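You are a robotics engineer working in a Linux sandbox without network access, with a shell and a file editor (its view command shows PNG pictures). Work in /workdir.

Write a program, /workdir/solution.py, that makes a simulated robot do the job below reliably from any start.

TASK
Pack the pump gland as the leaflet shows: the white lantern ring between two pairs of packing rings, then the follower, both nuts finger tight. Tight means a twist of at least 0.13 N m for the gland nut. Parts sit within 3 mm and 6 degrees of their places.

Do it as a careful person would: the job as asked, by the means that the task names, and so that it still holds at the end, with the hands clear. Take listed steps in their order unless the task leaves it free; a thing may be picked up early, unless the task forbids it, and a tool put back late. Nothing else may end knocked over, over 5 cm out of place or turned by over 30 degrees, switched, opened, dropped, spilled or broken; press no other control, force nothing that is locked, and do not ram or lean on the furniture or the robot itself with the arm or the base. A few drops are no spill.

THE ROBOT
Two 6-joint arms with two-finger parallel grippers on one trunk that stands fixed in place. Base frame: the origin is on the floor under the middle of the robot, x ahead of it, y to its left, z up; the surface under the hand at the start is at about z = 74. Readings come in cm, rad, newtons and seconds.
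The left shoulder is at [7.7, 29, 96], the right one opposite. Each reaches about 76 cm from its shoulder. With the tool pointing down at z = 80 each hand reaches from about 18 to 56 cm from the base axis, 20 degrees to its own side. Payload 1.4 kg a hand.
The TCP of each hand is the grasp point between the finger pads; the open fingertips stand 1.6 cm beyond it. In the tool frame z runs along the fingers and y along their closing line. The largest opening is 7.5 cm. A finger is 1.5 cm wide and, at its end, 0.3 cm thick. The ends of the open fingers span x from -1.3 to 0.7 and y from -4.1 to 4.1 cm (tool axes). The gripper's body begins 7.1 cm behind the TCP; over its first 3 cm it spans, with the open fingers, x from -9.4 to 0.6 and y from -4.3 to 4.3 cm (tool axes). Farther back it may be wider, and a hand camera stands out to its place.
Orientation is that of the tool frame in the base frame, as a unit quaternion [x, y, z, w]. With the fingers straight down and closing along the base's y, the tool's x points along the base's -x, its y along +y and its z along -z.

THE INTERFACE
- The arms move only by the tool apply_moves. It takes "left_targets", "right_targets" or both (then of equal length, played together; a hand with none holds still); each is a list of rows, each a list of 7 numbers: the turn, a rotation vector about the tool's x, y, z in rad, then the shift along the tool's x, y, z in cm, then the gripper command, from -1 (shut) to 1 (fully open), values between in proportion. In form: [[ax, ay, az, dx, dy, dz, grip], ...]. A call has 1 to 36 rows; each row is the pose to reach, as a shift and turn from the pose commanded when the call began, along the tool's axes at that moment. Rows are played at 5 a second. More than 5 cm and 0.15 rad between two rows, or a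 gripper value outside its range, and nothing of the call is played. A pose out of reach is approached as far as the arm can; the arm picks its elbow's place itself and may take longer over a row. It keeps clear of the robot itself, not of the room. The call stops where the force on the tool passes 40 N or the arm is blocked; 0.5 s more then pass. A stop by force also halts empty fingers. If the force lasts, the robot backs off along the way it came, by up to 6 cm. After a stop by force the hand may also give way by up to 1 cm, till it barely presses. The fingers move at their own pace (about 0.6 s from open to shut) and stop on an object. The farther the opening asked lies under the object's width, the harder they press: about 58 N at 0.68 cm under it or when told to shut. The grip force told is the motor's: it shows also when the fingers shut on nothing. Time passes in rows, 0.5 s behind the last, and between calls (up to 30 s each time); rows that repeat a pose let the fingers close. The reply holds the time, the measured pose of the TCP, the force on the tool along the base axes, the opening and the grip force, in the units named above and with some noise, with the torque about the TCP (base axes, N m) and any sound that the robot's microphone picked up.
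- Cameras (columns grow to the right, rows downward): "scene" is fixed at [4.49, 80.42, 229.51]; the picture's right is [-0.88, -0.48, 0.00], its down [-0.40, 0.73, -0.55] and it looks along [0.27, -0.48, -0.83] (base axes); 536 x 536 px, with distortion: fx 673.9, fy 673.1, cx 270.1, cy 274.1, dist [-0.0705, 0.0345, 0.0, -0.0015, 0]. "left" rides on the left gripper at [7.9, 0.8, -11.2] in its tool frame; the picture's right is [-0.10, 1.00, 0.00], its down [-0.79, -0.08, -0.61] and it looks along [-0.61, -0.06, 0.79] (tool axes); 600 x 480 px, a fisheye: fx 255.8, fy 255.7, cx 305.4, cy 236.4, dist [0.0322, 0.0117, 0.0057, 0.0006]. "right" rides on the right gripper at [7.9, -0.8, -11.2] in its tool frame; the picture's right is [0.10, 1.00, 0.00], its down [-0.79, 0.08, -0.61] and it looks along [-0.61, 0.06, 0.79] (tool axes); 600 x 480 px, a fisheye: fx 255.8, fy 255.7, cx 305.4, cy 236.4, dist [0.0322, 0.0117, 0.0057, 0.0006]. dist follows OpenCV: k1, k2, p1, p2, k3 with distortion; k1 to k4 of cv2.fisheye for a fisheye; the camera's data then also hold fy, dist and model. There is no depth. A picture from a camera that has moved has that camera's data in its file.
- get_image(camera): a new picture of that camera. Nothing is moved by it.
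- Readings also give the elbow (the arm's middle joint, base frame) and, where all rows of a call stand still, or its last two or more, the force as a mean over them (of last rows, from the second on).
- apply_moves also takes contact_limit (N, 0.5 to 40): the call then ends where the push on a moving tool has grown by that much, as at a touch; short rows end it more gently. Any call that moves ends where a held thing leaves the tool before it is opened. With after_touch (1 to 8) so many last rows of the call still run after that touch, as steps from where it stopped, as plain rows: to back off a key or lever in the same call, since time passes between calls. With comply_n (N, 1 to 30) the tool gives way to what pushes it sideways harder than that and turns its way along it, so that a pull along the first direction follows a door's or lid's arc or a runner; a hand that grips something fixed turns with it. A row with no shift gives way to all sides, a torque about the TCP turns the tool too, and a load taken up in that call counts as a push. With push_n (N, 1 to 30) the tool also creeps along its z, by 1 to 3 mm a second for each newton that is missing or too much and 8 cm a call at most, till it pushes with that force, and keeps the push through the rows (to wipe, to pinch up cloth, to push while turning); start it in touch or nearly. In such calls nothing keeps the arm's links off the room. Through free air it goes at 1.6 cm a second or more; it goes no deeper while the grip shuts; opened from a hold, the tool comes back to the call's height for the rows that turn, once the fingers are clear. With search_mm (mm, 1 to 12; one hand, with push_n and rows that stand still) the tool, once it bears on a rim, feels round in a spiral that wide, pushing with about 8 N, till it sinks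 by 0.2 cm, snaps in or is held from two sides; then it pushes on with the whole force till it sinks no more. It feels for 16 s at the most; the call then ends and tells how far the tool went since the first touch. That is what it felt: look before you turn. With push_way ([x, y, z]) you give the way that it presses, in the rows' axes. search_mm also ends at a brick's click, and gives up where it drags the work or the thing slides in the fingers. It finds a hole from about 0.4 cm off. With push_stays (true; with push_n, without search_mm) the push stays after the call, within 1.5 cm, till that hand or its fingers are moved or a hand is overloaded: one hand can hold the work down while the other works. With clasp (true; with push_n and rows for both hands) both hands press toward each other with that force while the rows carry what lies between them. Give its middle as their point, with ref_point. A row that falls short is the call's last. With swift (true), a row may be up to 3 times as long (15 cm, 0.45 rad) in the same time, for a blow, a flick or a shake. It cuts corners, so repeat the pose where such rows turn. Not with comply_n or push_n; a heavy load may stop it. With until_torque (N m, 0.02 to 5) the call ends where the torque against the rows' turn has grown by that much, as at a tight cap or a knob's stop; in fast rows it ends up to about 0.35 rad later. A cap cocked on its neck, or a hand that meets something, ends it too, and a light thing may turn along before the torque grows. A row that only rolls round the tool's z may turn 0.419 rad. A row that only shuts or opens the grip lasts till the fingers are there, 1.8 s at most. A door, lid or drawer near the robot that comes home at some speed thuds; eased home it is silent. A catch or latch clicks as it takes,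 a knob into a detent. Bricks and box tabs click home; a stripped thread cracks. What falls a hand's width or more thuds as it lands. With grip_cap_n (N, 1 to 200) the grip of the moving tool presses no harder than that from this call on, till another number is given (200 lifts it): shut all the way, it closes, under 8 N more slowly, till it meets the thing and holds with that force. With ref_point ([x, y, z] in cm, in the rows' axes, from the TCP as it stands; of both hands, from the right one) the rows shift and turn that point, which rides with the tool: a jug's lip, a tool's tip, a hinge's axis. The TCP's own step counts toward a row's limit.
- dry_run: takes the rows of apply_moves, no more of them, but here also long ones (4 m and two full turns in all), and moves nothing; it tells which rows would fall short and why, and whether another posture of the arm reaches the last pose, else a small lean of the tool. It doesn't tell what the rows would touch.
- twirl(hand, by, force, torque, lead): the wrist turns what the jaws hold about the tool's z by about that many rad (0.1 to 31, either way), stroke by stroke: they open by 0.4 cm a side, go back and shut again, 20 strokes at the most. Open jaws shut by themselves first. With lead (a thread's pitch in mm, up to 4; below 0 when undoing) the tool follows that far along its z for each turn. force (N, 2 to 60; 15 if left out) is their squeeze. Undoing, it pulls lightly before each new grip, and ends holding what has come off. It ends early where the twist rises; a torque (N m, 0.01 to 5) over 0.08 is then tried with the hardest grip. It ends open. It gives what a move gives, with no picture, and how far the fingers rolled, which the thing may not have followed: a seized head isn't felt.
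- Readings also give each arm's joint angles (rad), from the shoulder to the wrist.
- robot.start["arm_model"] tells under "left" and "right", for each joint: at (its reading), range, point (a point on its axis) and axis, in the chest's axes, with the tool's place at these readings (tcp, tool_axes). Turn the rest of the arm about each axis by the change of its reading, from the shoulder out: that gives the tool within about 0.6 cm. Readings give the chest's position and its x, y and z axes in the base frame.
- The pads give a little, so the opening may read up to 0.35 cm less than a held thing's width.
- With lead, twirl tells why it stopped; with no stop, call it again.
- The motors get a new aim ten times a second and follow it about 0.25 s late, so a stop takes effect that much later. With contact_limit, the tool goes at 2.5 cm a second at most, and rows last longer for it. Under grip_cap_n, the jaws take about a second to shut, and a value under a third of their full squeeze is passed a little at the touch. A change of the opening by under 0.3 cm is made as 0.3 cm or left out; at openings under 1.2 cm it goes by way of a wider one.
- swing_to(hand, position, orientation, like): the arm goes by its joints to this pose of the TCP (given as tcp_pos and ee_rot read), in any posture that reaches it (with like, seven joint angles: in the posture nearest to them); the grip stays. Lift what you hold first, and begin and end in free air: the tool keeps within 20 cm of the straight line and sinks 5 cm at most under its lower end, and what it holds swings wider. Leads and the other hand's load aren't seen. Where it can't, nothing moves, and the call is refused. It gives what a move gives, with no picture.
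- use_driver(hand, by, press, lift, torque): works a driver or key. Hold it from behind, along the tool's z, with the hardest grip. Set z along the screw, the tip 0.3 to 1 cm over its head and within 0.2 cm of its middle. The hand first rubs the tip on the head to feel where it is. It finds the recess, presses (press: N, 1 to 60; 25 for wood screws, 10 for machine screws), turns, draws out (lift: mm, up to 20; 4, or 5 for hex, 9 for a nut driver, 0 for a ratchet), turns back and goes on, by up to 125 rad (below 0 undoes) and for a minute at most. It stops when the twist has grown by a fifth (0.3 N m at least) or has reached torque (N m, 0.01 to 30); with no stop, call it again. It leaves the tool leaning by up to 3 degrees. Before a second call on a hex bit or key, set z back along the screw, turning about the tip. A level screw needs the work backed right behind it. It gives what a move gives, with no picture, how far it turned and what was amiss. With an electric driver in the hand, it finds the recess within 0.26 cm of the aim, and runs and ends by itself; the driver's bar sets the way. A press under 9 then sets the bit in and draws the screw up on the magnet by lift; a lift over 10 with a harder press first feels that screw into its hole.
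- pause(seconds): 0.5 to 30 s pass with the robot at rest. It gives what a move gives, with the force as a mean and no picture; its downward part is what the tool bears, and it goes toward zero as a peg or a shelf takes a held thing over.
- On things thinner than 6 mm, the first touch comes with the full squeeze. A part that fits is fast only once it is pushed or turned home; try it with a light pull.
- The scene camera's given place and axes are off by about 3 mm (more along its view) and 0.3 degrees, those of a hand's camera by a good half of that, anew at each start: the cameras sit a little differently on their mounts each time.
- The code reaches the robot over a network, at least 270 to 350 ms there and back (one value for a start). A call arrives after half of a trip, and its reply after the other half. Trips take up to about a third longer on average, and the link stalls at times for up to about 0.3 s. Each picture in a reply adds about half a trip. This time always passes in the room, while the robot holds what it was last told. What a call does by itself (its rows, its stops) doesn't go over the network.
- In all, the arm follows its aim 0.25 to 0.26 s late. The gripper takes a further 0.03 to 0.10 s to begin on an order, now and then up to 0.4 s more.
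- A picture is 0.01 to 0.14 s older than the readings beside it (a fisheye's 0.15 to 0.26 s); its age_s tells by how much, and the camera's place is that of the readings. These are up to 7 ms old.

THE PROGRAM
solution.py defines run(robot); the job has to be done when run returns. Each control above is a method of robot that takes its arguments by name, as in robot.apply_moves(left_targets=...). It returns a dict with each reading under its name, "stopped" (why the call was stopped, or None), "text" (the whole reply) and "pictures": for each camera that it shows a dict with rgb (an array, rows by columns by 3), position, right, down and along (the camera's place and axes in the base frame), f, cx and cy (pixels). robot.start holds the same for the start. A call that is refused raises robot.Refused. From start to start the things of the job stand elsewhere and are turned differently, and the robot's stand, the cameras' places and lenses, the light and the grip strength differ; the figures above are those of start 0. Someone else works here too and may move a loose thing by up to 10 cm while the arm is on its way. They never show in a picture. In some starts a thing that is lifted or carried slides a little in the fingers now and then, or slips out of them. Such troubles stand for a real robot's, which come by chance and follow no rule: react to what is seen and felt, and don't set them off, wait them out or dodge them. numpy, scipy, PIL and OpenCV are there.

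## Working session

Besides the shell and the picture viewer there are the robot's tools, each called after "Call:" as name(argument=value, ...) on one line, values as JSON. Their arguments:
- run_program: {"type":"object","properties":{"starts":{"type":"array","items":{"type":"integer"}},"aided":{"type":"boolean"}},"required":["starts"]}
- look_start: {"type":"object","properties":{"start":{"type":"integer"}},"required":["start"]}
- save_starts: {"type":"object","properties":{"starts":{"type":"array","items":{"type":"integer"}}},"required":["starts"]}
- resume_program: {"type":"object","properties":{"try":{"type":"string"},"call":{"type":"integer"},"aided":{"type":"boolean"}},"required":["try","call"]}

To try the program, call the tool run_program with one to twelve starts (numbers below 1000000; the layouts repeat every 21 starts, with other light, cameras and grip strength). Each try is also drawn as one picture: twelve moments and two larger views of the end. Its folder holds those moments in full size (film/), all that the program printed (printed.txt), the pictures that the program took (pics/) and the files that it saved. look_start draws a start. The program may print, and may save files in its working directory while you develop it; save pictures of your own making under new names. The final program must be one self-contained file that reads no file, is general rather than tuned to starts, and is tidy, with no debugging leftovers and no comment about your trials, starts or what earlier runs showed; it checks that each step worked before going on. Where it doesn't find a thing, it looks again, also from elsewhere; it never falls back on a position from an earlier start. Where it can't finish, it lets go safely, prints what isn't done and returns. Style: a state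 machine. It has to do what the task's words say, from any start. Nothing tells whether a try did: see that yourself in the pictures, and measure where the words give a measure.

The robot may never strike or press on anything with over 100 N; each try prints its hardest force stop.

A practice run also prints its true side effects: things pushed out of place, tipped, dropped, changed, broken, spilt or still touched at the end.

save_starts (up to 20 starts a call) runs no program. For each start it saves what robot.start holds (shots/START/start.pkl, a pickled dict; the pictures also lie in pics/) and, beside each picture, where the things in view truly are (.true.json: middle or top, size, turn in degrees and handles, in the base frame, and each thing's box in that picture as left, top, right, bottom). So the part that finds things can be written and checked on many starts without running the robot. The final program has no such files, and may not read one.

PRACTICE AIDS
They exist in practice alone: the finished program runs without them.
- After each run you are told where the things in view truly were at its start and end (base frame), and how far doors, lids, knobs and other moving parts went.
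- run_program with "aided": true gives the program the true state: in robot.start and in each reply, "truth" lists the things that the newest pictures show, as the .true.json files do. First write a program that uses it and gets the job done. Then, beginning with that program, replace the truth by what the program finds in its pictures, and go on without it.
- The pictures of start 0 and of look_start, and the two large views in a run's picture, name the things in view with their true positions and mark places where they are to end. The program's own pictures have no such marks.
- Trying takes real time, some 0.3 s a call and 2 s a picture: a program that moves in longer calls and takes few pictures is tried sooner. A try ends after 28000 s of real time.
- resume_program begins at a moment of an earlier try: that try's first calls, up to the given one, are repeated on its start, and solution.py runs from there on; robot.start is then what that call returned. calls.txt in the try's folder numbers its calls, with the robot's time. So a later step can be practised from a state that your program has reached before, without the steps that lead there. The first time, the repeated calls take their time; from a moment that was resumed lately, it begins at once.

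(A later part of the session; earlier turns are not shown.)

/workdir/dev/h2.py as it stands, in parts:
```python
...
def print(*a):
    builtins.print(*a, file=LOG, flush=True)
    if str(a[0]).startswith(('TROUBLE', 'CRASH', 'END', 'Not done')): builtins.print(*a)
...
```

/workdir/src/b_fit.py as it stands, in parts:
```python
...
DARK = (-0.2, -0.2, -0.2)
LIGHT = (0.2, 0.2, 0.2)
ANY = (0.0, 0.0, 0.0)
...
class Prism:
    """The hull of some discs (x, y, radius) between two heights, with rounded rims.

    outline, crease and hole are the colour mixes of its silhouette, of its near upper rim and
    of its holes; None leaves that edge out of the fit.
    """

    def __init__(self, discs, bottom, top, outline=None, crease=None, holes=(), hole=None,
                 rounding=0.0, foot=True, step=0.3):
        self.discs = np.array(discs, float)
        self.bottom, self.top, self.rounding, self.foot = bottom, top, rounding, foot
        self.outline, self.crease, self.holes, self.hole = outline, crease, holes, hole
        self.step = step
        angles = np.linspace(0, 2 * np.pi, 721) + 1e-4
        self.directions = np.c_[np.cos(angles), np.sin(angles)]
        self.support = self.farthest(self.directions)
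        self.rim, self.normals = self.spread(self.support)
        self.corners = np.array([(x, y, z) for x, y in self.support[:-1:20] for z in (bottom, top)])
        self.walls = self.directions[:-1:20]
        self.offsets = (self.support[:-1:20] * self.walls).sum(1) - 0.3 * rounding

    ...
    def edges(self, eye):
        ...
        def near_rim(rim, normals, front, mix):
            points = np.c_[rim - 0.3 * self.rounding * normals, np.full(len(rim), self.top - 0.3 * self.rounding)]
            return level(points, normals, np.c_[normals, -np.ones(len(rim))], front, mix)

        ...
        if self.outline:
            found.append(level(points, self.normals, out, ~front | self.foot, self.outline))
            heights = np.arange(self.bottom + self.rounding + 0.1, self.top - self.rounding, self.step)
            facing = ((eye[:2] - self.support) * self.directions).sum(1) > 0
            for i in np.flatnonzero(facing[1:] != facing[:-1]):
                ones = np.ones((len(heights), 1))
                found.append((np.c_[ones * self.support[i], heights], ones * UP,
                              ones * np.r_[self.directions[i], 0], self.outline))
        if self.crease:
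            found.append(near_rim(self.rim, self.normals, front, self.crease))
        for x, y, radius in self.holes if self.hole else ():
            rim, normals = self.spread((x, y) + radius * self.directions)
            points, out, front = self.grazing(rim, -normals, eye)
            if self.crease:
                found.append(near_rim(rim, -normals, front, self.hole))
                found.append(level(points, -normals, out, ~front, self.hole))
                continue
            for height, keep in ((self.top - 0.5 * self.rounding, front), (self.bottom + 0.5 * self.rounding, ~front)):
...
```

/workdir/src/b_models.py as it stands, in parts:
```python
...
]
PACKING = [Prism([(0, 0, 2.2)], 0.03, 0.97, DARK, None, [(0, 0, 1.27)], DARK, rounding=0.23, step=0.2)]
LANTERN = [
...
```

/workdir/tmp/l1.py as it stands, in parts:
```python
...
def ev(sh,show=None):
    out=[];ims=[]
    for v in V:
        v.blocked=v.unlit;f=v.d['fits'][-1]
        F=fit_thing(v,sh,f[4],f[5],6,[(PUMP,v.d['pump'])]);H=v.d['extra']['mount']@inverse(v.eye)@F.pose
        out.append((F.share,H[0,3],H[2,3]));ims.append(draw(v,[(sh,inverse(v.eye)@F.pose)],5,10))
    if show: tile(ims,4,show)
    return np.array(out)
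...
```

```bash
cd /workdir && cat src/e_see.py src/f_plan.py
```

```text
# ------------------------------------------------------------ finding things

CELL = 0.2
BENCH = np.stack(np.meshgrid(np.arange(15, 80, CELL), np.arange(-60, 50, CELL), TABLE), -1)[:, :, 0]


class Overhead:
    """A picture laid flat on a level above the bench; colours are logarithms over the bench's own."""

    def __init__(self, view, height, screens=()):
        points = BENCH + height * UP
        pixels = np.float32(view.project(carry(inverse(view.eye), points)))
        covered = np.zeros_like(view.blocked)
        for shape, pose in screens:
            for prism in shape:
                view.cover(covered, carry(inverse(view.eye) @ pose, prism.corners))
        steep = unit(view.eye[:3, 3] - points)[..., 2] > 0.3
        self.seen = steep & view.sees(pixels) & (cv2.remap(covered, pixels, None, cv2.INTER_NEAREST) == 0)
        colours = np.log(np.maximum(cv2.blur(view.sample(pixels), (3, 3)), 0) + 4)
        if self.seen.any():
            colours -= np.median(colours[self.seen], axis=0)
        self.colours = colours.transpose(2, 0, 1)

    def where(self, test):
        return test(*self.colours) & self.seen

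    def patches(self, test, radius, most=6, shyness=0.7):
        """The middles of round patches of a colour, best first; shyness counts against crowded ones."""
        reach = int((radius + 2.5) / CELL)
        away = np.hypot(*np.mgrid[-reach:reach + 1, -reach:reach + 1]) * CELL
        inside, around = away <= radius, (away > radius + 1.5) & (away <= radius + 2.5)
        filled = cv2.filter2D(np.float32(self.where(test)), -1, inside / inside.sum())
        crowded = cv2.filter2D(np.float32(self.seen & ~is_bench(*self.colours)), -1, around / around.sum())
        score = filled - shyness * crowded
        found = []
        while score.max() > 0.2 and len(found) < most:
            found.append(BENCH[np.unravel_index(score.argmax(), score.shape)])
            score[np.linalg.norm(BENCH - found[-1], axis=-1) < 1.5 * radius + 0.5] = 0
        return found


def fit_thing(view, shape, guess, doubt, span=0, screens=()):
    """fit_shape in the base frame, after a search of so many pixels; also counts the edge points."""
    to_camera = inverse(view.eye)
    guess, screens = to_camera @ guess, [(other, to_camera @ pose) for other, pose in screens]
    start = search_shape(view, shape, guess, span, screens) if span else None
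    reaches = [reach for reach in (16, 12, 8, 6) if reach < span] + [4, 3, 2, 2]
    pose, share = fit_shape(view, shape, guess, doubt, reaches, screens, start)
    return Fit(view.eye @ pose, share, len(visible_edges(view, shape, pose, screens)[0]))


def find_pump(view, hand):
    """The pump's likeliest pose on the bench and its pose as seen, or None."""
    free = np.diag(np.square([5, 5, 0, 0, 0, 0.5]))
    guesses = [frame(middle, yaw * UP) for middle in Overhead(view, 3.5).patches(is_blue, 5, 2, 0)
               for yaw in np.radians([-60, -30, 0, 30, 60, 90])]
    fits = [fit_thing(view, PUMP, guess, hand.doubt_about(guess, 0.03) + free, 20) for guess in guesses]
    fits = [fit for fit in fits if fit.share > 0.68 and fit.count > 150]
    if not fits:
        return None
    seen = max(fits, key=lambda fit: fit.share).pose
    level = frame((*seen[:2, 3], TABLE), yaw_of(seen) * UP)
    drift = inverse(level) @ seen
    step = free @ np.linalg.solve(hand.doubt_about(level, 0.03) + free, np.r_[drift[:3, 3], turn_of(drift)])
    return level @ frame(step[:3], step[3:]), seen


def find_parts(view, screens):
    """The loose parts that a picture shows lying on the bench."""
    found = []
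    for kind in (GLAND_FOLLOWER, LANTERN_RING, PACKING_RING, GLAND_NUT):
        others = screens + [(part.kind.shape, part.pose) for part in found]
        for middle in Overhead(view, 0.8 * kind.height, others).patches(kind.colour, kind.radius):
            fits = [fit_thing(view, kind.shape, frame(middle, yaw * UP), [1, 1, 0.2, 0.01, 0.01, 0.3], 6, others)
                    for yaw in np.radians(kind.trial_yaws)]
            fit = max(fits, key=lambda fit: fit.share)
            part = Part(kind, fit.pose)
            if fit.share > 0.62 and fit.count > 60 and not any(part.overlaps(other) for other in found):
                found.append(part)
    return found


def find_leaflet(view, screens):
    """The corners of the outline that the leaflet's front throws on the bench."""
    white = cv2.morphologyEx(np.uint8(Overhead(view, 0, screens).where(is_white)), cv2.MORPH_OPEN, np.ones((5, 5)))
    _, labels, sizes, _ = cv2.connectedComponentsWithStats(white)
    cells = BENCH[(labels > 0) & (sizes[labels, cv2.CC_STAT_AREA] * CELL ** 2 > 60)][:, :2]
    return cv2.convexHull(np.float32(cells))[:, 0] if len(cells) else np.zeros((0, 2))


# ------------------------------------------------------------------ planning

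TRAVEL_HEIGHT = 15.5                       # of the fingers over the bench, clear of the pump
LEANS = np.radians([20, 28, 35, 42, 49])
STROKE = np.radians(120)                   # one turn of the wrist at a nut
LEAFLET_SLOPE = 0.33                       # how far the leaflet leans back for each cm of height

Plan = namedtuple("Plan", "cost hand part heading lean opening seat_heading")


def grip_pose(kind, foot, heading, lean):
    """The tool's pose that holds a part whose foot is at that point."""
    tool = hand_pose((0, 0, 0), heading, lean)
    return shifted(tool, foot + kind.grip_height * UP - 0.2 * level_way(heading) - carry(tool, CORNER))


def raised(pose):
    """The tool's pose, lifted to the travel height if it is lower."""
    return shifted(pose, max(0, TABLE + TRAVEL_HEIGHT - carry(pose, CORNER)[2]) * UP)


def bearing(hand, point):
    return np.arctan2(*(point - hand.shoulder)[1::-1])


def awkwardness(hand, point, heading, lean):
    return (wrap(heading - bearing(hand, point)) / 1.2) ** 2 + ((lean - 0.58) / 0.28) ** 2


def strain(hand, *poses):
    """The cost of a stretched arm in the worst of some poses; infinite out of reach."""
    chain, angles, worst = hand.chain, None, 0
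    for pose in poses:
        angles, miss = chain.solve(pose, angles)
        if miss > 0.05 or angles[ELBOW] < 0.5 or np.minimum(angles - chain.low, chain.high - angles).min() < 0.08:
            return np.inf
        worst = max(worst, 14 * max(0, 1.05 - angles[ELBOW]) ** 2)
    return worst


class Bench:
    """What is known to stand on the bench, and the ways to pick things up among it."""

    def __init__(self):
        self.pump, self.parts, self.leaflet = None, [], np.zeros((0, 2))

    def take_stock(self, view):
        """Enters the parts that a picture shows, and gives them."""
        screens = [(PUMP, self.pump)]
        self.leaflet = np.r_[self.leaflet, find_leaflet(view, screens)]
        found = find_parts(view, screens)
        self.parts = found + [part for part in self.parts if not any(part.overlaps(new) for new in found)]
        return found

    def forget(self, part):
        self.parts = [other for other in self.parts if other is not part]

    def gap(self, points, but=None):
        """How near some points come to anything on the bench but one part."""
        things = [(PUMP, self.pump)] + [(part.kind.shape, part.pose) for part in self.parts if part is not but]
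        gaps = []
        for shape, pose in things:
            local = carry(inverse(pose), points)
            if np.linalg.norm(local[:, :2], axis=1).min() < 15:
                gaps += [prism.gap(local) for prism in shape]
        if len(self.leaflet):
            card = Prism(np.c_[self.leaflet, np.zeros(len(self.leaflet))], TABLE, TABLE + 27)
            gaps.append(card.gap(points - (points[:, 2:] - TABLE) * (LEAFLET_SLOPE, 0, 0)))
        return min(gaps, default=np.inf)

    def pick_cost(self, hand, part, heading, lean):
        """The cost of taking a part this way, and the fingers' opening for it."""
        tool = grip_pose(part.kind, part.pose[:3, 3], heading, lean)
        cost = strain(hand, tool, shifted(tool, 3 * UP))
        if cost == np.inf:
            return cost, None
        gaps = [self.gap(carry(tool, hand_points(opening)), part) for opening in part.kind.openings]
        return min((cost + tight + 6 * max(0, 1.2 - gap) ** 2 if gap > 0.1 else np.inf, opening)
                   for tight, (gap, opening) in enumerate(zip(gaps, part.kind.openings)))

    def seat_cost(self, hand, kind, seat, grip, lean):
        """The cost of the best way to hold a part over its seat, and the hand's heading for it."""
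        foot = seat[:3, 3]
        if kind is GLAND_FOLLOWER:
            ways = [[yaw_of(seat) + grip + half] for half in (0, np.pi)]
        elif kind is GLAND_NUT:
            ways = [bearing(hand, foot) + np.array([0.5, -0.5]) * STROKE - aside for aside in (0, 0.1, 0.2)]
        else:
            ways = [[bearing(hand, foot) + aside] for aside in (0, -0.3, 0.3)]
        return min((np.mean([awkwardness(hand, foot, heading, lean) for heading in way])
                    + strain(hand, *[grip_pose(kind, foot + rise * UP, heading, lean) for heading in way for rise in (0, 1)]),
                    way[0]) for way in ways)

    def plan(self, hands, parts, seat):
        """The cheapest way to bring one of the parts to its seat, or None. The first hand is preferred."""
        options = []
        for hand, part, lean in product(hands, parts, LEANS):
            foot = part.pose[:3, 3]
            far = np.linalg.norm(foot - hand.shoulder) / 30 + 0.5 * (hand is not hands[0])
            for grip, cost in part.kind.grips.items():
                heading = wrap(yaw_of(part.pose) + np.radians(grip))
                if abs(wrap(heading - bearing(hand, foot))) < 1.9:
                    options.append((cost + far + awkwardness(hand, foot, heading, lean), hand, part, grip, heading, lean))
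        best, seat_costs = None, {}
        for cost, hand, part, grip, heading, lean in sorted(options, key=lambda option: option[0]):
            limit = best.cost if best else np.inf
            if cost >= limit:
                break
            key = hand, lean, grip if part.kind is GLAND_FOLLOWER else None
            if key not in seat_costs:
                seat_costs[key] = self.seat_cost(hand, part.kind, seat, np.radians(grip), lean)
            seat_cost, seat_heading = seat_costs[key]
            if cost + seat_cost < limit:
                pick_cost, opening = self.pick_cost(hand, part, heading, lean)
                if cost + seat_cost + pick_cost < limit:
                    best = Plan(cost + seat_cost + pick_cost, hand, part, heading, lean, opening, seat_heading)
        return best
```

```bash
cd /workdir && cat src/g_job.py dev/h2.py dev/lib.py mk.sh tmp/l1.py tmp/d3.py
```

```text
# --------------------------------------------------------- the state machine

ORDER = [PACKING_RING, PACKING_RING, LANTERN_RING, PACKING_RING, PACKING_RING, GLAND_FOLLOWER, GLAND_NUT, GLAND_NUT]
BORE_FLOOR = 2.4
GRIP_FORCE = 30
MOST_TROUBLES = 25

# Places to look from: hand, x, y, z, heading and lean in degrees.
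LOOKOUTS = [("right", 42, -20, 97, 15, 20), ("left", 42, 10, 97, -15, 20),
            ("right", 30, -28, 97, 0, 5), ("left", 30, 10, 97, -15, 5),
            ("right", 52, -30, 95, 35, 25), ("left", 52, 12, 95, -40, 25),
            ("right", 44, -42, 97, -15, 20), ("left", 44, 32, 97, 10, 20)]


class Job:
    """Each state is a method that does one step, checks it, and gives the next state."""

    def __init__(self, robot):
        self.hands = [Hand(robot, "right"), Hand(robot, "left")]
        self.bench = Bench()
        self.done = self.troubles = self.lookouts = 0
        self.plan = self.held = None

    @property
    def hand(self):
        return self.hands[0]

    @property
    def kind(self):
        return ORDER[self.done]

    @property
    def seat(self):
        """Where the next part goes on: the top of the shaft or of a stud."""
        if self.kind is GLAND_NUT:
            return self.bench.pump @ frame((0, STUD_Y * (1 if self.done == 6 else -1), STUD_TOP))
        return self.bench.pump @ frame(SHAFT_TOP * UP)

    # Moving and looking.

    def use(self, hand):
        """Makes a hand the working one, with the other out of its way."""
        if hand is not self.hand:
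            self.park(self.hand)
            self.hands.reverse()

    def park(self, hand):
        side = np.sign(hand.shoulder[1])
        self.travel(hand, hand_pose((27, 40 * side, 101), 0.35 * side, 0.1))

    def travel(self, hand, goal):
        """Straight up to the travel height, and across to the goal."""
        start, solve = hand.pose, hand.chain.solve
        path = [solve(shifted(start, share * (raised(start) - start)[:3, 3]), hand.angles)[0] for share in (0.25, 1)]
        end = solve(raised(goal))[0]
        for angles in np.linspace(path[-1], end, 5)[1:]:
            path.append(solve(raised(hand.chain.forward(angles)[0]), angles)[0])
        hand.follow(path + [solve(goal, end)[0]])

    def look(self, doubt=0.006, span=9):
        """A picture from the working hand; the pump in it tells where that hand truly is."""
        hand, pump = self.hand, self.bench.pump
        view = hand.picture()
        view.screens = [(part.kind.shape, part.pose) for part in self.bench.parts]
        if self.held is not None:
            view.screens.append((self.kind.shape, hand.pose @ self.held))
        fit = fit_thing(view, PUMP, pump, hand.doubt_about(pump, doubt), span, view.screens)
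        view.anchored = fit.share > 0.55 and fit.count > 40
        if view.anchored:
            hand.believe(pump @ inverse(fit.pose) @ hand.pose)
            view.eye = hand.pose @ hand.mount
        return view

    def see_part(self, view, guess, doubt, span=6):
        if self.kind is not PACKING_RING:
            view.blocked = view.unlit
        fit = fit_thing(view, self.kind.shape, guess, doubt, span, [(PUMP, self.bench.pump)])
        if fit.share < 0.5 or fit.count < 30:
            raise Trouble(f"the {self.kind.name} isn't where it should be")
        return fit.pose

    def see_held(self):
        """The pose of the part in the fingers, in which it may have slid."""
        view = self.look()
        if abs(self.hand.opening - self.width) > 0.5:
            raise Trouble(f"the {self.kind.name} has left the fingers")
        axes = np.kron(np.eye(2), self.held[:3, :3].T) * [0.12, 0.04, 0.12, 0.02, 0.05, 0.02]
        pose = self.see_part(view, self.hand.pose @ self.held, axes @ axes.T)
        self.held = inverse(self.hand.pose) @ pose
        return pose

    def tool_for(self, foot, heading):
        """The tool's pose that has the held part upright with its foot at a point."""
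        tool = hand_pose((0, 0, 0), heading, self.plan.lean)
        part = tool @ self.held
        turn = np.cross(part[:3, 2], UP)
        if self.kind is GLAND_FOLLOWER:
            turn[2] = wrap(yaw_of(self.bench.pump) - yaw_of(part), np.pi)
        tool = frame(turn=turn) @ tool
        return shifted(tool, foot - (tool @ self.held)[:3, 3])

    # States.

    def begin(self):
        for hand in self.hands:
            hand.mount = hand.calibrate(View(hand.robot.start["pictures"][hand.name]))[0]
        self.park(self.hands[1])
        return self.locate_pump

    def go_to_lookout(self):
        name, x, y, z, heading, lean = LOOKOUTS[self.lookouts % len(LOOKOUTS)]
        self.lookouts += 1
        self.use(next(hand for hand in self.hands if hand.name == name))
        self.hand.wanted = FULL_OPENING
        self.travel(self.hand, hand_pose((x, y, z), *np.radians([heading, lean])))

    def locate_pump(self):
        sightings = {}
        while len(sightings) < 2:
            if self.lookouts >= 2 * len(LOOKOUTS):
                return self.give_up
            self.go_to_lookout()
            view = self.hand.picture()
            found = find_pump(view, self.hand)
            if found:
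                sightings[self.hand] = view, self.hand.angles, *found
        first, second = (sighting[2] for sighting in sightings.values())
        self.bench.pump = first @ frame((inverse(first) @ second)[:3, 3] / 2,
                                        wrap(yaw_of(second) - yaw_of(first), np.pi) / 2 * UP)
        for hand, (view, angles, _, seen) in sightings.items():
            seen = seen @ frame(turn=np.pi * UP * (seen[:3, 0] @ first[:3, 0] < 0))
            view.eye = self.bench.pump @ inverse(seen) @ view.eye
            hand.believe(view.eye @ inverse(hand.mount), angles)
            self.bench.take_stock(view)
        self.lookouts = 0
        return self.choose

    def search(self):
        if self.lookouts >= 2 * len(LOOKOUTS):
            return self.give_up
        self.go_to_lookout()
        self.bench.take_stock(self.look(0.012, 14))
        return self.choose

    def choose(self):
        if self.done == len(ORDER):
            return self.finish
        self.plan = self.bench.plan(self.hands, [part for part in self.bench.parts if part.kind is self.kind], self.seat)
        return self.approach if self.plan else self.search

    def approach(self):
        plan = self.plan
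        self.use(plan.hand)
        self.hand.wanted = plan.opening
        self.travel(self.hand, raised(grip_pose(self.kind, plan.part.pose[:3, 3], plan.heading, plan.lean)))
        found = self.bench.take_stock(self.look(0.012, 14))
        self.bench.forget(plan.part)
        same = [part for part in found if part.kind is self.kind and part.distance(plan.part) < 3]
        self.plan = self.bench.plan([self.hand], same, self.seat)
        return self.descend if self.plan else self.choose

    def descend(self):
        hand, plan, part = self.hand, self.plan, self.plan.part
        hand.wanted = plan.opening
        heading = plan.heading - yaw_of(part.pose)

        def goal(rise=0.0):
            return grip_pose(self.kind, part.pose[:3, 3] + rise * UP, yaw_of(part.pose) + heading, plan.lean)

        self.travel(hand, raised(goal()))
        hand.move(goal(6), goal(3))
        part.pose = self.see_part(self.look(), part.pose, [0.6, 0.6, 0.25, 0.015, 0.015, 0.15], 12)
        hand.move(goal(0.35), pace=0.25)
        for _ in range(4):
            part.pose = self.see_part(self.look(), part.pose, [0.3, 0.3, 0.15, 0.01, 0.01, 0.1])
            error = goal()[:3, 3] - hand.pose[:3, 3]
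            if np.linalg.norm(error[:2]) < 0.25 and -0.15 < error[2] < 0.2:
                return self.grasp
            hand.nudge(hand.pose[:3, 3], error, free=False)
        raise Trouble(f"the fingers don't get round the {self.kind.name}")

    def grasp(self):
        hand, part = self.hand, self.plan.part
        hand.open_to(0, grip_cap_n=GRIP_FORCE)
        self.width = hand.opening
        if not 0.9 < self.width / self.kind.width < 1.35:
            raise Trouble(f"the fingers missed the {self.kind.name}")
        self.bench.forget(part)
        centred = shifted(part.pose, hand.pose[:3, 1] * -(inverse(hand.pose) @ part.pose)[1, 3])
        self.held = inverse(hand.pose) @ centred
        pose = self.see_part(self.look(), centred, [0.15, 0.15, 0.1, 0.02, 0.02, 0.15])
        self.held = inverse(hand.pose) @ pose
        return self.align

    def align(self):
        hand, seat = self.hand, self.seat[:3, 3]
        foot, loose = seat + 0.45 * UP, self.kind is not GLAND_FOLLOWER
        self.travel(hand, self.tool_for(foot + 1.3 * UP, self.plan.seat_heading))
        for _ in range(9):
            part = self.see_held()
            goal = self.tool_for(foot, self.plan.seat_heading)
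            shift, turn = foot - part[:3, 3], turn_of(goal @ inverse(hand.pose))
            skew = np.degrees(np.linalg.norm(turn[:2]))
            if skew > (5 if loose else 2.5) or np.linalg.norm(shift[:2]) > 0.8:
                hand.move(shifted(goal, 0.5 * UP), pace=0.3)
            elif np.linalg.norm(shift[:2]) > 0.09 or abs(shift[2]) > 0.3 or (not loose and abs(turn[2]) > 0.017):
                hand.nudge(part[:3, 3], shift, turn=turn)
            else:
                return self.start_nut if self.kind is GLAND_NUT else self.thread_shaft
        raise Trouble(f"the {self.kind.name} can't be lined up")

    def thread_shaft(self):
        hand, seat = self.hand, self.seat[:3, 3]
        foot = (hand.pose @ self.held)[:3, 3]
        hand.nudge(foot, seat - 1.1 * UP - foot, free=False)
        part = self.see_held()
        if part[2, 3] > seat[2] - 0.45 or tilt_of(part) > 0.2:
            raise Trouble(f"the {self.kind.name} didn't go over the shaft")
        return self.seat_follower if self.kind is GLAND_FOLLOWER else self.drop_ring

    def drop_ring(self):
        hand = self.hand
        foot = (hand.pose @ self.held)[:3, 3]
        hand.nudge(foot, carry(self.bench.pump, (FLANGE_TOP + 0.4) * UP) - foot, free=False)
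        hand.open_to(self.width + 0.9)
        self.held = None
        self.look()
        self.done += 1
        self.lookouts = 0
        return self.choose

    def seat_follower(self):
        hand = self.hand
        for height in (9.3, 8.4, 7.5):
            part = hand.pose @ self.held
            turn = turn_of(self.tool_for(part[:3, 3], self.plan.seat_heading) @ inverse(hand.pose))
            hand.nudge(part[:3, 3], carry(self.bench.pump, height * UP) - part[:3, 3], turn=turn, free=False)
            self.see_held()
        hand.open_to(min(FULL_OPENING, self.width + 1.2))
        self.held = None
        self.look()
        self.done += 1
        return self.choose

    def start_nut(self):
        return self.finish

    def recover(self):
        return self.give_up

    def finish(self):
        return None

    def give_up(self):
        print("Not done:", ", ".join(kind.name for kind in ORDER[self.done:]))
        return None


def run(robot):
    job = Job(robot)
    state = job.begin
    while state:
        try:
            state = state()
        except (Trouble, robot.Refused) as trouble:
            print(trouble)
            state = job.recover


# ---- dev harness
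import pickle, time, os, sys, types, traceback
np.set_printoptions(precision=2, suppress=True, linewidth=200)
D = np.radians
import builtins
LOG = open('dev.txt', 'w')
def print(*a):
    builtins.print(*a, file=LOG, flush=True)
    if str(a[0]).startswith(('TROUBLE', 'CRASH', 'END', 'Not done')): builtins.print(*a)
class Spy:
    def __init__(s, robot, n=0):
        s.robot = robot; s.start = robot.start; s.log = []; s.n = n; s.t = 0; s.truth = []
        s.keep(robot.start)
    def keep(s, rep):
        s.t = rep.get('t', s.t)
        if rep.get('truth') and rep.get('pictures'): s.truth = rep['truth']
    def __getattr__(s, name):
        f = getattr(s.robot, name)
        if not callable(f) or name == 'Refused': return f
        def call(**kw):
            rep = f(**kw); s.n += 1; s.keep(rep)
            s.log.append((s.n, name, kw, {k: v for k, v in rep.items() if k != 'pictures'}))
            if name != 'get_image':
                h = 'left' if 'left_targets' in kw else 'right'
                extra = [l for l in rep['text'].split('\n') if not l.startswith(('t:', 'left_', 'right_', 'chest', 'truth')) and 'allow a turn' not in l]
                print('   #%d t%.0f %s rows %d F' % (s.n, s.t, h[0], len(kw.get(h + '_targets', []))), rep[h + '_force'], 'T', rep[h + '_wrist_torque'], 'w', rep[h + '_gripper_width'], rep[h + '_grasp_force'], ('STOPPED %s' % rep['stopped']) if rep.get('stopped') else '', ' '.join(extra)[:300])
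            return rep
        return call
def picklable():
    m = sys.modules.setdefault('devsol', types.ModuleType('devsol'))
    for k, c in list(globals().items()):
        if isinstance(c, (type, types.FunctionType)) and c.__module__ in ('<run_path>', 'devsol', '__main__', 'solution'): c.__module__ = 'devsol'; setattr(m, k, c)
KINDS = {k.name: k for k in ORDER}
Kind.__reduce__ = lambda k: (kind_named, (k.name,))
def kind_named(n): return KINDS[n]
SPY = None; FITS = []; VIEWS = []
_fit_thing = fit_thing
def fit_thing(view, shape, guess, doubt, span=0, screens=()):
    f = _fit_thing(view, shape, guess, doubt, span, screens)
    if not hasattr(view, 'fits'): view.fits = []
    view.fits.append((shape, inverse(view.eye) @ f.pose, [(o, inverse(view.eye) @ p) for o, p in screens], f, view.blocked, guess, doubt))
    return f
def show(view):
    fits = getattr(view, 'fits', [])
    fits = [f for f in fits if f[3].share > .6 or f is fits[0] or f is fits[-1]][:14]
    a, b, c, d = (170, 40, 430, 260); sc = 3
    im = cv2.resize((255 * (view.rgb[b:d, a:c, ::-1] / 255) ** .75).astype(np.uint8), None, fx=sc, fy=sc, interpolation=cv2.INTER_CUBIC)
    keep = view.blocked
    for f in fits:
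        view.blocked = f[4]
        for u in visible_edges(view, f[0], f[1], f[2])[1]:
            cv2.circle(im, tuple(np.rint((u - (a, b) + .5) * sc * 16 - 8).astype(int)), 14, (0, 255, 255) if f[0] is PUMP else (0, 0, 255), -1, cv2.LINE_AA, 4)
    view.blocked = keep
    cv2.imwrite('o_%03d_%s.jpg' % (view.n, view.state), im, [cv2.IMWRITE_JPEG_QUALITY, 85])
def flush():
    while VIEWS:
        v = VIEWS.pop()
        show(v)
        pickle.dump(dict(picture=v.picture, eye=v.eye, blocked=np.packbits(v.first_blocked), truth=v.truth, state=v.state, extra=v.extra, fits=[([k for k, g in globals().items() if g is f[0] and k.isupper()], f[1], f[3].share, f[3].count, f[5], f[6]) for f in getattr(v, 'fits', [])]), open('v_%03d.pkl' % v.n, 'wb'))
_view_init = View.__init__
def view_init(self, picture): _view_init(self, picture); self.picture = picture
View.__init__ = view_init
_picture = Hand.picture
def picture(self):
    flush(); v = _picture(self); v.n = SPY.n; v.state = SPY.state; v.truth = SPY.truth; v.first_blocked = v.blocked.copy()
    v.extra = dict(hand=self.name, mount=self.mount, opening=self.opening, angles=self.angles, pump=SPY.job.bench.pump, held=SPY.job.held, done=SPY.job.done); VIEWS.append(v); return v
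Hand.picture = picture
_follow = Hand.follow
def follow(self, waypoints, *a, **k):
    at = self.angles; m = self.motors
    try: return _follow(self, waypoints, *a, **k)
    finally:
        i = lambda x: np.rint(1000 * x).astype(int).tolist()
        print('      want', i(waypoints[-1] - at), 'miss', i(waypoints[-1] - self.angles), 'trail', i(self.command - self.motors), 'lag', i(self.lag))
Hand.follow = follow
_look = Job.look
def look(self, *a, **k):
    before = self.hand.offset; v = _look(self, *a, **k); f = v.fits[0][3]; h = self.hand
    print('   @%d pump %.2f/%d' % (v.n, f.share, f.count), 'jump', h.pose[:3, 3] - h.chain.forward(h.angles - h.offset + before)[0][:3, 3], 'off', (1000 * h.offset).round().astype(int), 'corner', carry(inverse(self.bench.pump) @ h.pose, CORNER))
    return v
Job.look = look
_see = Job.see_part
def see(self, view, *a, **k):
    try: return _see(self, view, *a, **k)
    finally:
        f = view.fits[-1][3]; P = inverse(self.bench.pump) @ f.pose; H = inverse(self.hand.pose) @ f.pose
        T = [t for t in view.truth if t['name'].split()[-1 if 'gland' in t['name'] else 0] in self.kind.name and 'centre' in t]
        t = min(T, key=lambda t: np.linalg.norm(np.array(t['centre']) - f.pose[:3, 3]), default=None)
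        print('      part %.2f/%d' % (f.share, f.count), P[:3, 3], 'tilt', np.degrees(P[:2, 2]).round(1), 'yaw %.1f' % np.degrees(yaw_of(P)), 'inhand', H[:3, 3], 'TRUE' if t else '', *([t['centre'], t['yaw'], t['tilt']] if t else []))
Job.see_part = see
def dump(job, state):
    picklable()
    for h in job.hands: h.robot = None; h.reply = {k: v for k, v in h.reply.items() if k != 'pictures'}
    pickle.dump((SPY.n, state, job.__dict__), open('s_%03d_%s.pkl' % (SPY.n, state), 'wb'))
    for h in job.hands: h.robot = SPY
RESUME = None; STOP_AT = None; STOP_ON_TROUBLE = False
def run(robot):
    global SPY
    if RESUME:
        picklable(); job = Job.__new__(Job); n, name, job.__dict__ = pickle.load(open(RESUME, 'rb')); SPY = Spy(robot, n)
        for h in job.hands: h.robot = SPY
        state = getattr(job, name)
    else:
        SPY = Spy(robot); job = Job(SPY); state = job.begin
    SPY.job = job
    try:
        while state:
            SPY.state = state.__name__; dump(job, SPY.state); p = job.plan
            print('== %s done %d call %d t %.0f' % (SPY.state, job.done, SPY.n, SPY.t), *(['%s %s cost %.1f at' % (p.hand.name, p.part.kind.name, p.cost), p.part.pose[:3, 3], 'head %.0f lean %.0f open %.1f seat %.0f' % (np.degrees(p.heading), np.degrees(p.lean), p.opening, np.degrees(p.seat_heading))] if SPY.state == 'descend' else []))
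            if STOP_AT and STOP_AT(job, SPY.state): break
            try: state = state()
            except (Trouble, robot.Refused) as trouble:
                print('TROUBLE', SPY.state, job.done, SPY.n, trouble)
                state = None if STOP_ON_TROUBLE else job.recover
    except Exception: print('CRASH', traceback.format_exc())
    finally:
        flush(); pickle.dump(SPY.log, open('log.pkl', 'wb')); print('END done', job.done, 't', SPY.t, 'pump', job.bench.pump if job.bench.pump is None else (job.bench.pump[:2, 3], np.degrees(yaw_of(job.bench.pump)).round(1)))
import glob,json,pickle,sys,os
for _f in sorted(glob.glob('/workdir/src/*.py')): exec(compile(open(_f).read(),_f,'exec'))
np.set_printoptions(precision=2,suppress=True,linewidth=200)
def ld(s): return pickle.load(open(f'/workdir/shots/{s}/start.pkl','rb'))
def loadpic(f):
    p=json.load(open(f+'.json'));p['rgb']=cv2.imread(f+'.png')[...,::-1];return p
def draw(view,items,sc=4,pad=12,box=None,gam=0.75):
    P=[visible_edges(view,it[0],it[1],it[2] if len(it)>2 else ())[1] for it in items]
    A=np.concatenate(P);h,w=view.rgb.shape[:2]
    if box is None:
        a,b=np.maximum(A.min(0)-pad,0).astype(int);c,d=np.minimum(A.max(0)+pad,(w,h)).astype(int)
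    else: a,b,c,d=box
    im=(255*(view.rgb[b:d,a:c,::-1]/255)**gam).astype(np.uint8)
    im=cv2.resize(im,None,fx=sc,fy=sc,interpolation=cv2.INTER_CUBIC)
    for p,col in zip(P,[(0,255,255),(0,0,255),(255,0,255),(0,255,0)]*5):
        for u in p: cv2.circle(im,tuple(np.rint((u-(a,b)+.5)*sc*16-8).astype(int)),16,col,-1,cv2.LINE_AA,4)
    return im
def tile(ims,cols,out,labels=None):
    H=max(i.shape[0] for i in ims);W=max(i.shape[1] for i in ims)
    ims=[np.pad(i,((0,H-i.shape[0]),(0,W-i.shape[1]),(0,0))) for i in ims]
    if labels:
        for i,l in zip(ims,labels): cv2.putText(i,str(l),(4,16),0,.55,(0,255,255),1)
    while len(ims)%cols: ims.append(np.zeros_like(ims[0]))
    cv2.imwrite(out,np.vstack([np.hstack(ims[i:i+cols]) for i in range(0,len(ims),cols)]),[cv2.IMWRITE_JPEG_QUALITY,90] if out.endswith('jpg') else [])
def truth_of(s):
    T={}
    for f in glob.glob(f'/workdir/shots/{s}/pics/*.true.json'):
        for t in json.load(open(f))['things']: T[(t['name'],tuple(t['centre']))]=t
    return [t for k,t in sorted(T.items())]
def loadv(f):
    d=pickle.load(open(f,'rb'));v=View(d['picture']);v.eye=d['eye'];v.masked=np.unpackbits(d['blocked']).reshape(v.unlit.shape);v.blocked=v.masked;v.d=d;return v
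#!/bin/bash
# usage: mk.sh [extra python lines]   (dev build)
cd /workdir; cat src/*.py dev/h2.py > solution.py; for l in "$@"; do if [ -f "$l" ]; then cat "$l"; else echo "$l"; fi >> solution.py; done; python -m py_compile solution.py
exec(open('/workdir/dev/lib.py').read())
V=[loadv(f) for f in sorted(glob.glob('runs/011_start[13]/v_*.pkl'))]
V=[v for v in V if v.d['state'] in('descend','grasp','align','thread_shaft') and v.d['fits'][-1][0]==['LANTERN']]
def mk(r=2.2,b=0,t=1.4,w=2.05,h=1.3,ro=.05,f=.27,cre=None):
    return [Prism([(0,0,r)],b,b+f,ANY,rounding=ro,step=.2),Prism([(0,0,w)],b+f,t-f),
      Prism([(0,0,r)],t-f,t,ANY,cre,[(0,0,h)],ANY,rounding=ro,foot=False,step=.2)]
def mk2(r=2.2,b=0,t=1.4,h=1.3,ro=.05):
    return [Prism([(0,0,r)],b,t,ANY,None,[(0,0,h)],ANY,rounding=ro,step=.2)]
def ev(sh,show=None):
    out=[];ims=[]
    for v in V:
        v.blocked=v.unlit;f=v.d['fits'][-1]
        F=fit_thing(v,sh,f[4],f[5],6,[(PUMP,v.d['pump'])]);H=v.d['extra']['mount']@inverse(v.eye)@F.pose
        out.append((F.share,H[0,3],H[2,3]));ims.append(draw(v,[(sh,inverse(v.eye)@F.pose)],5,10))
    if show: tile(ims,4,show)
    return np.array(out)
for v in V: v.d['pump']=v.d['extra']['pump']
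print([v.d['state'][:2] for v in V])
for name,sh in [('old',LANTERN),('one',mk2()),('one.08',mk2(b=.04,t=1.36)),('one h1.25',mk2(h=1.25)),('h1.35',mk2(h=1.35)),('r2.24',mk2(r=2.24))]:
    o=ev(sh);print(name,o[:,0].mean().round(3),o[:,0],'\n   ',o[:,1],'\n   ',o[:,2])
ev(mk2(),'tmp/m.jpg')
exec(open('/workdir/tmp/d2.py').read().split("if __name__")[0])
N={'packing ring':'packing ring','lantern ring':'lantern ring','follower':'gland follower','nut':'gland nut'}
for s in S:
    for k in (0,1,3):
        h,v,T=setup(s,k);t0=time.time()
        pump,seen=find_pump(v,h);h.believe(pump@inverse(seen)@h.pose);v.eye=h.pose@h.mount
        true=frame((54,-20.5 if s==19 else -10,74));C=true@inverse(pump)
        F=find_parts(v,[(PUMP,pump)]);L=find_leaflet(v,[(PUMP,pump)]);L=carry(C,np.c_[L,np.zeros(len(L))])
        bad=[];ok=''
        for p in F:
            q=(C@p.pose)[:3,3];d=min([np.linalg.norm(q[:2]-t['centre'][:2]) for t in T if t['name']==N[p.kind.name]]+[99])
            if d>1.2: bad.append((p.kind.name,q[:2].round()))
            else: ok+=p.kind.name[0]
        print(s,k,ok,bad,'leaflet',len(L) and (L[:,0].min().round(1),L[:,1].min().round(),L[:,1].max().round()),'%.1fs'%(time.time()-t0))
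```

```bash
cd /workdir && python - <<'E'
import re
p='src/b_fit.py';s=open(p).read()
s=s.replace("""    of its holes; None leaves that edge out of the fit.
""","""    of its holes; None leaves that edge out of the fit. Of a see_through hole only the gap shows.
""")
s=s.replace("""rounding=0.0, foot=True, step=0.3):""","""see_through=False, rounding=0.0, foot=True, step=0.3):""")
s=s.replace("""        self.step = step
        angles""","""        self.see_through, self.step = see_through, step
        angles""")
s=s.replace("""            if self.crease:
                found.append(near_rim(rim, -normals""","""            if not self.see_through:
                found.append(near_rim(rim, -normals""")
open(p,'w').write(s)
p='src/b_models.py';s=open(p).read()
s=s.replace("[(0, 0, 1.27)], DARK, rounding=0.23","[(0, 0, 1.27)], DARK, True, rounding=0.23")
open(p,'w').write(s)
E
cat > tmp/l2.py <<'E'
exec(open('/workdir/tmp/l1.py').read().split("print([v.d")[0])
def mk3(r=2.2,b=.04,t=1.36,h=1.3,ro=.05,hole=LIGHT,cre=None):
    return [Prism([(0,0,r)],b,t,ANY,cre,[(0,0,h)],hole,rounding=ro,step=.2)]
print([v.d['state'][:2] for v in V])
for name,sh in [('base',mk3()),('h1.25',mk3(h=1.25)),('h1.35',mk3(h=1.35)),('any',mk3(hole=ANY)),('cre',mk3(cre=LIGHT)),('creany',mk3(cre=ANY))]:
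    o=ev(sh);print(name,o[:,0].mean().round(3),o[:,0],'\n   ',o[:,1],'\n   ',o[:,2])
ev(mk3(),'tmp/m.jpg')
E
python tmp/l2.py
```

```text
['de', 'de', 'de', 'gr', 'al', 'al', 'al', 'th', 'de', 'de', 'de', 'gr', 'al']
base 0.835 [0.8  0.8  0.8  0.84 0.81 0.84 0.92 0.82 0.84 0.81 0.88 0.89 0.79] 
    [3.19 1.12 0.92 0.98 0.99 0.97 1.   1.03 3.05 1.33 1.01 1.05 1.06] 
    [4.65 2.29 1.98 2.01 2.02 2.06 2.01 1.96 4.31 2.29 1.67 1.62 1.65]
h1.25 0.826 [0.78 0.79 0.82 0.76 0.82 0.82 0.89 0.82 0.85 0.8  0.89 0.84 0.85] 
    [3.22 1.11 0.89 0.98 1.   0.99 1.01 1.03 3.04 1.32 1.01 1.05 1.07] 
    [4.61 2.31 2.04 2.02 2.03 2.03 2.01 1.97 4.33 2.31 1.67 1.63 1.64]
h1.35 0.789 [0.77 0.81 0.85 0.78 0.76 0.76 0.82 0.76 0.66 0.8  0.86 0.91 0.71] 
    [3.16 1.11 0.91 0.97 1.   0.97 1.   1.03 2.98 1.12 1.   1.05 1.06] 
    [4.7  2.29 1.99 2.02 2.02 2.06 2.   1.96 4.42 2.59 1.67 1.62 1.66]
any 0.816 [0.8  0.8  0.8  0.83 0.83 0.84 0.69 0.82 0.84 0.81 0.88 0.89 0.78] 
    [3.19 1.12 0.92 0.98 0.99 0.97 0.88 1.03 3.05 1.33 1.01 1.05 1.06] 
    [4.65 2.29 1.98 2.01 2.03 2.06 1.93 1.96 4.31 2.29 1.67 1.62 1.65]
cre 0.738 [0.76 0.7  0.72 0.78 0.75 0.73 0.67 0.56 0.84 0.81 0.82 0.8  0.66] 
    [3.23 1.1  0.89 0.95 0.95 0.96 1.02 1.02 3.07 1.29 0.98 1.04 1.06] 
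    [4.58 2.33 2.02 2.08 2.09 2.09 2.08 2.03 4.27 2.36 1.72 1.65 1.66]
creany 0.734 [0.76 0.7  0.72 0.73 0.75 0.78 0.66 0.55 0.82 0.8  0.82 0.82 0.62] 
    [3.23 1.1  0.89 0.98 0.94 0.96 1.02 1.02 3.07 1.29 0.99 1.04 1.06] 
    [4.58 2.33 2.02 1.99 2.06 2.03 2.08 2.03 4.27 2.36 1.71 1.63 1.63]
```

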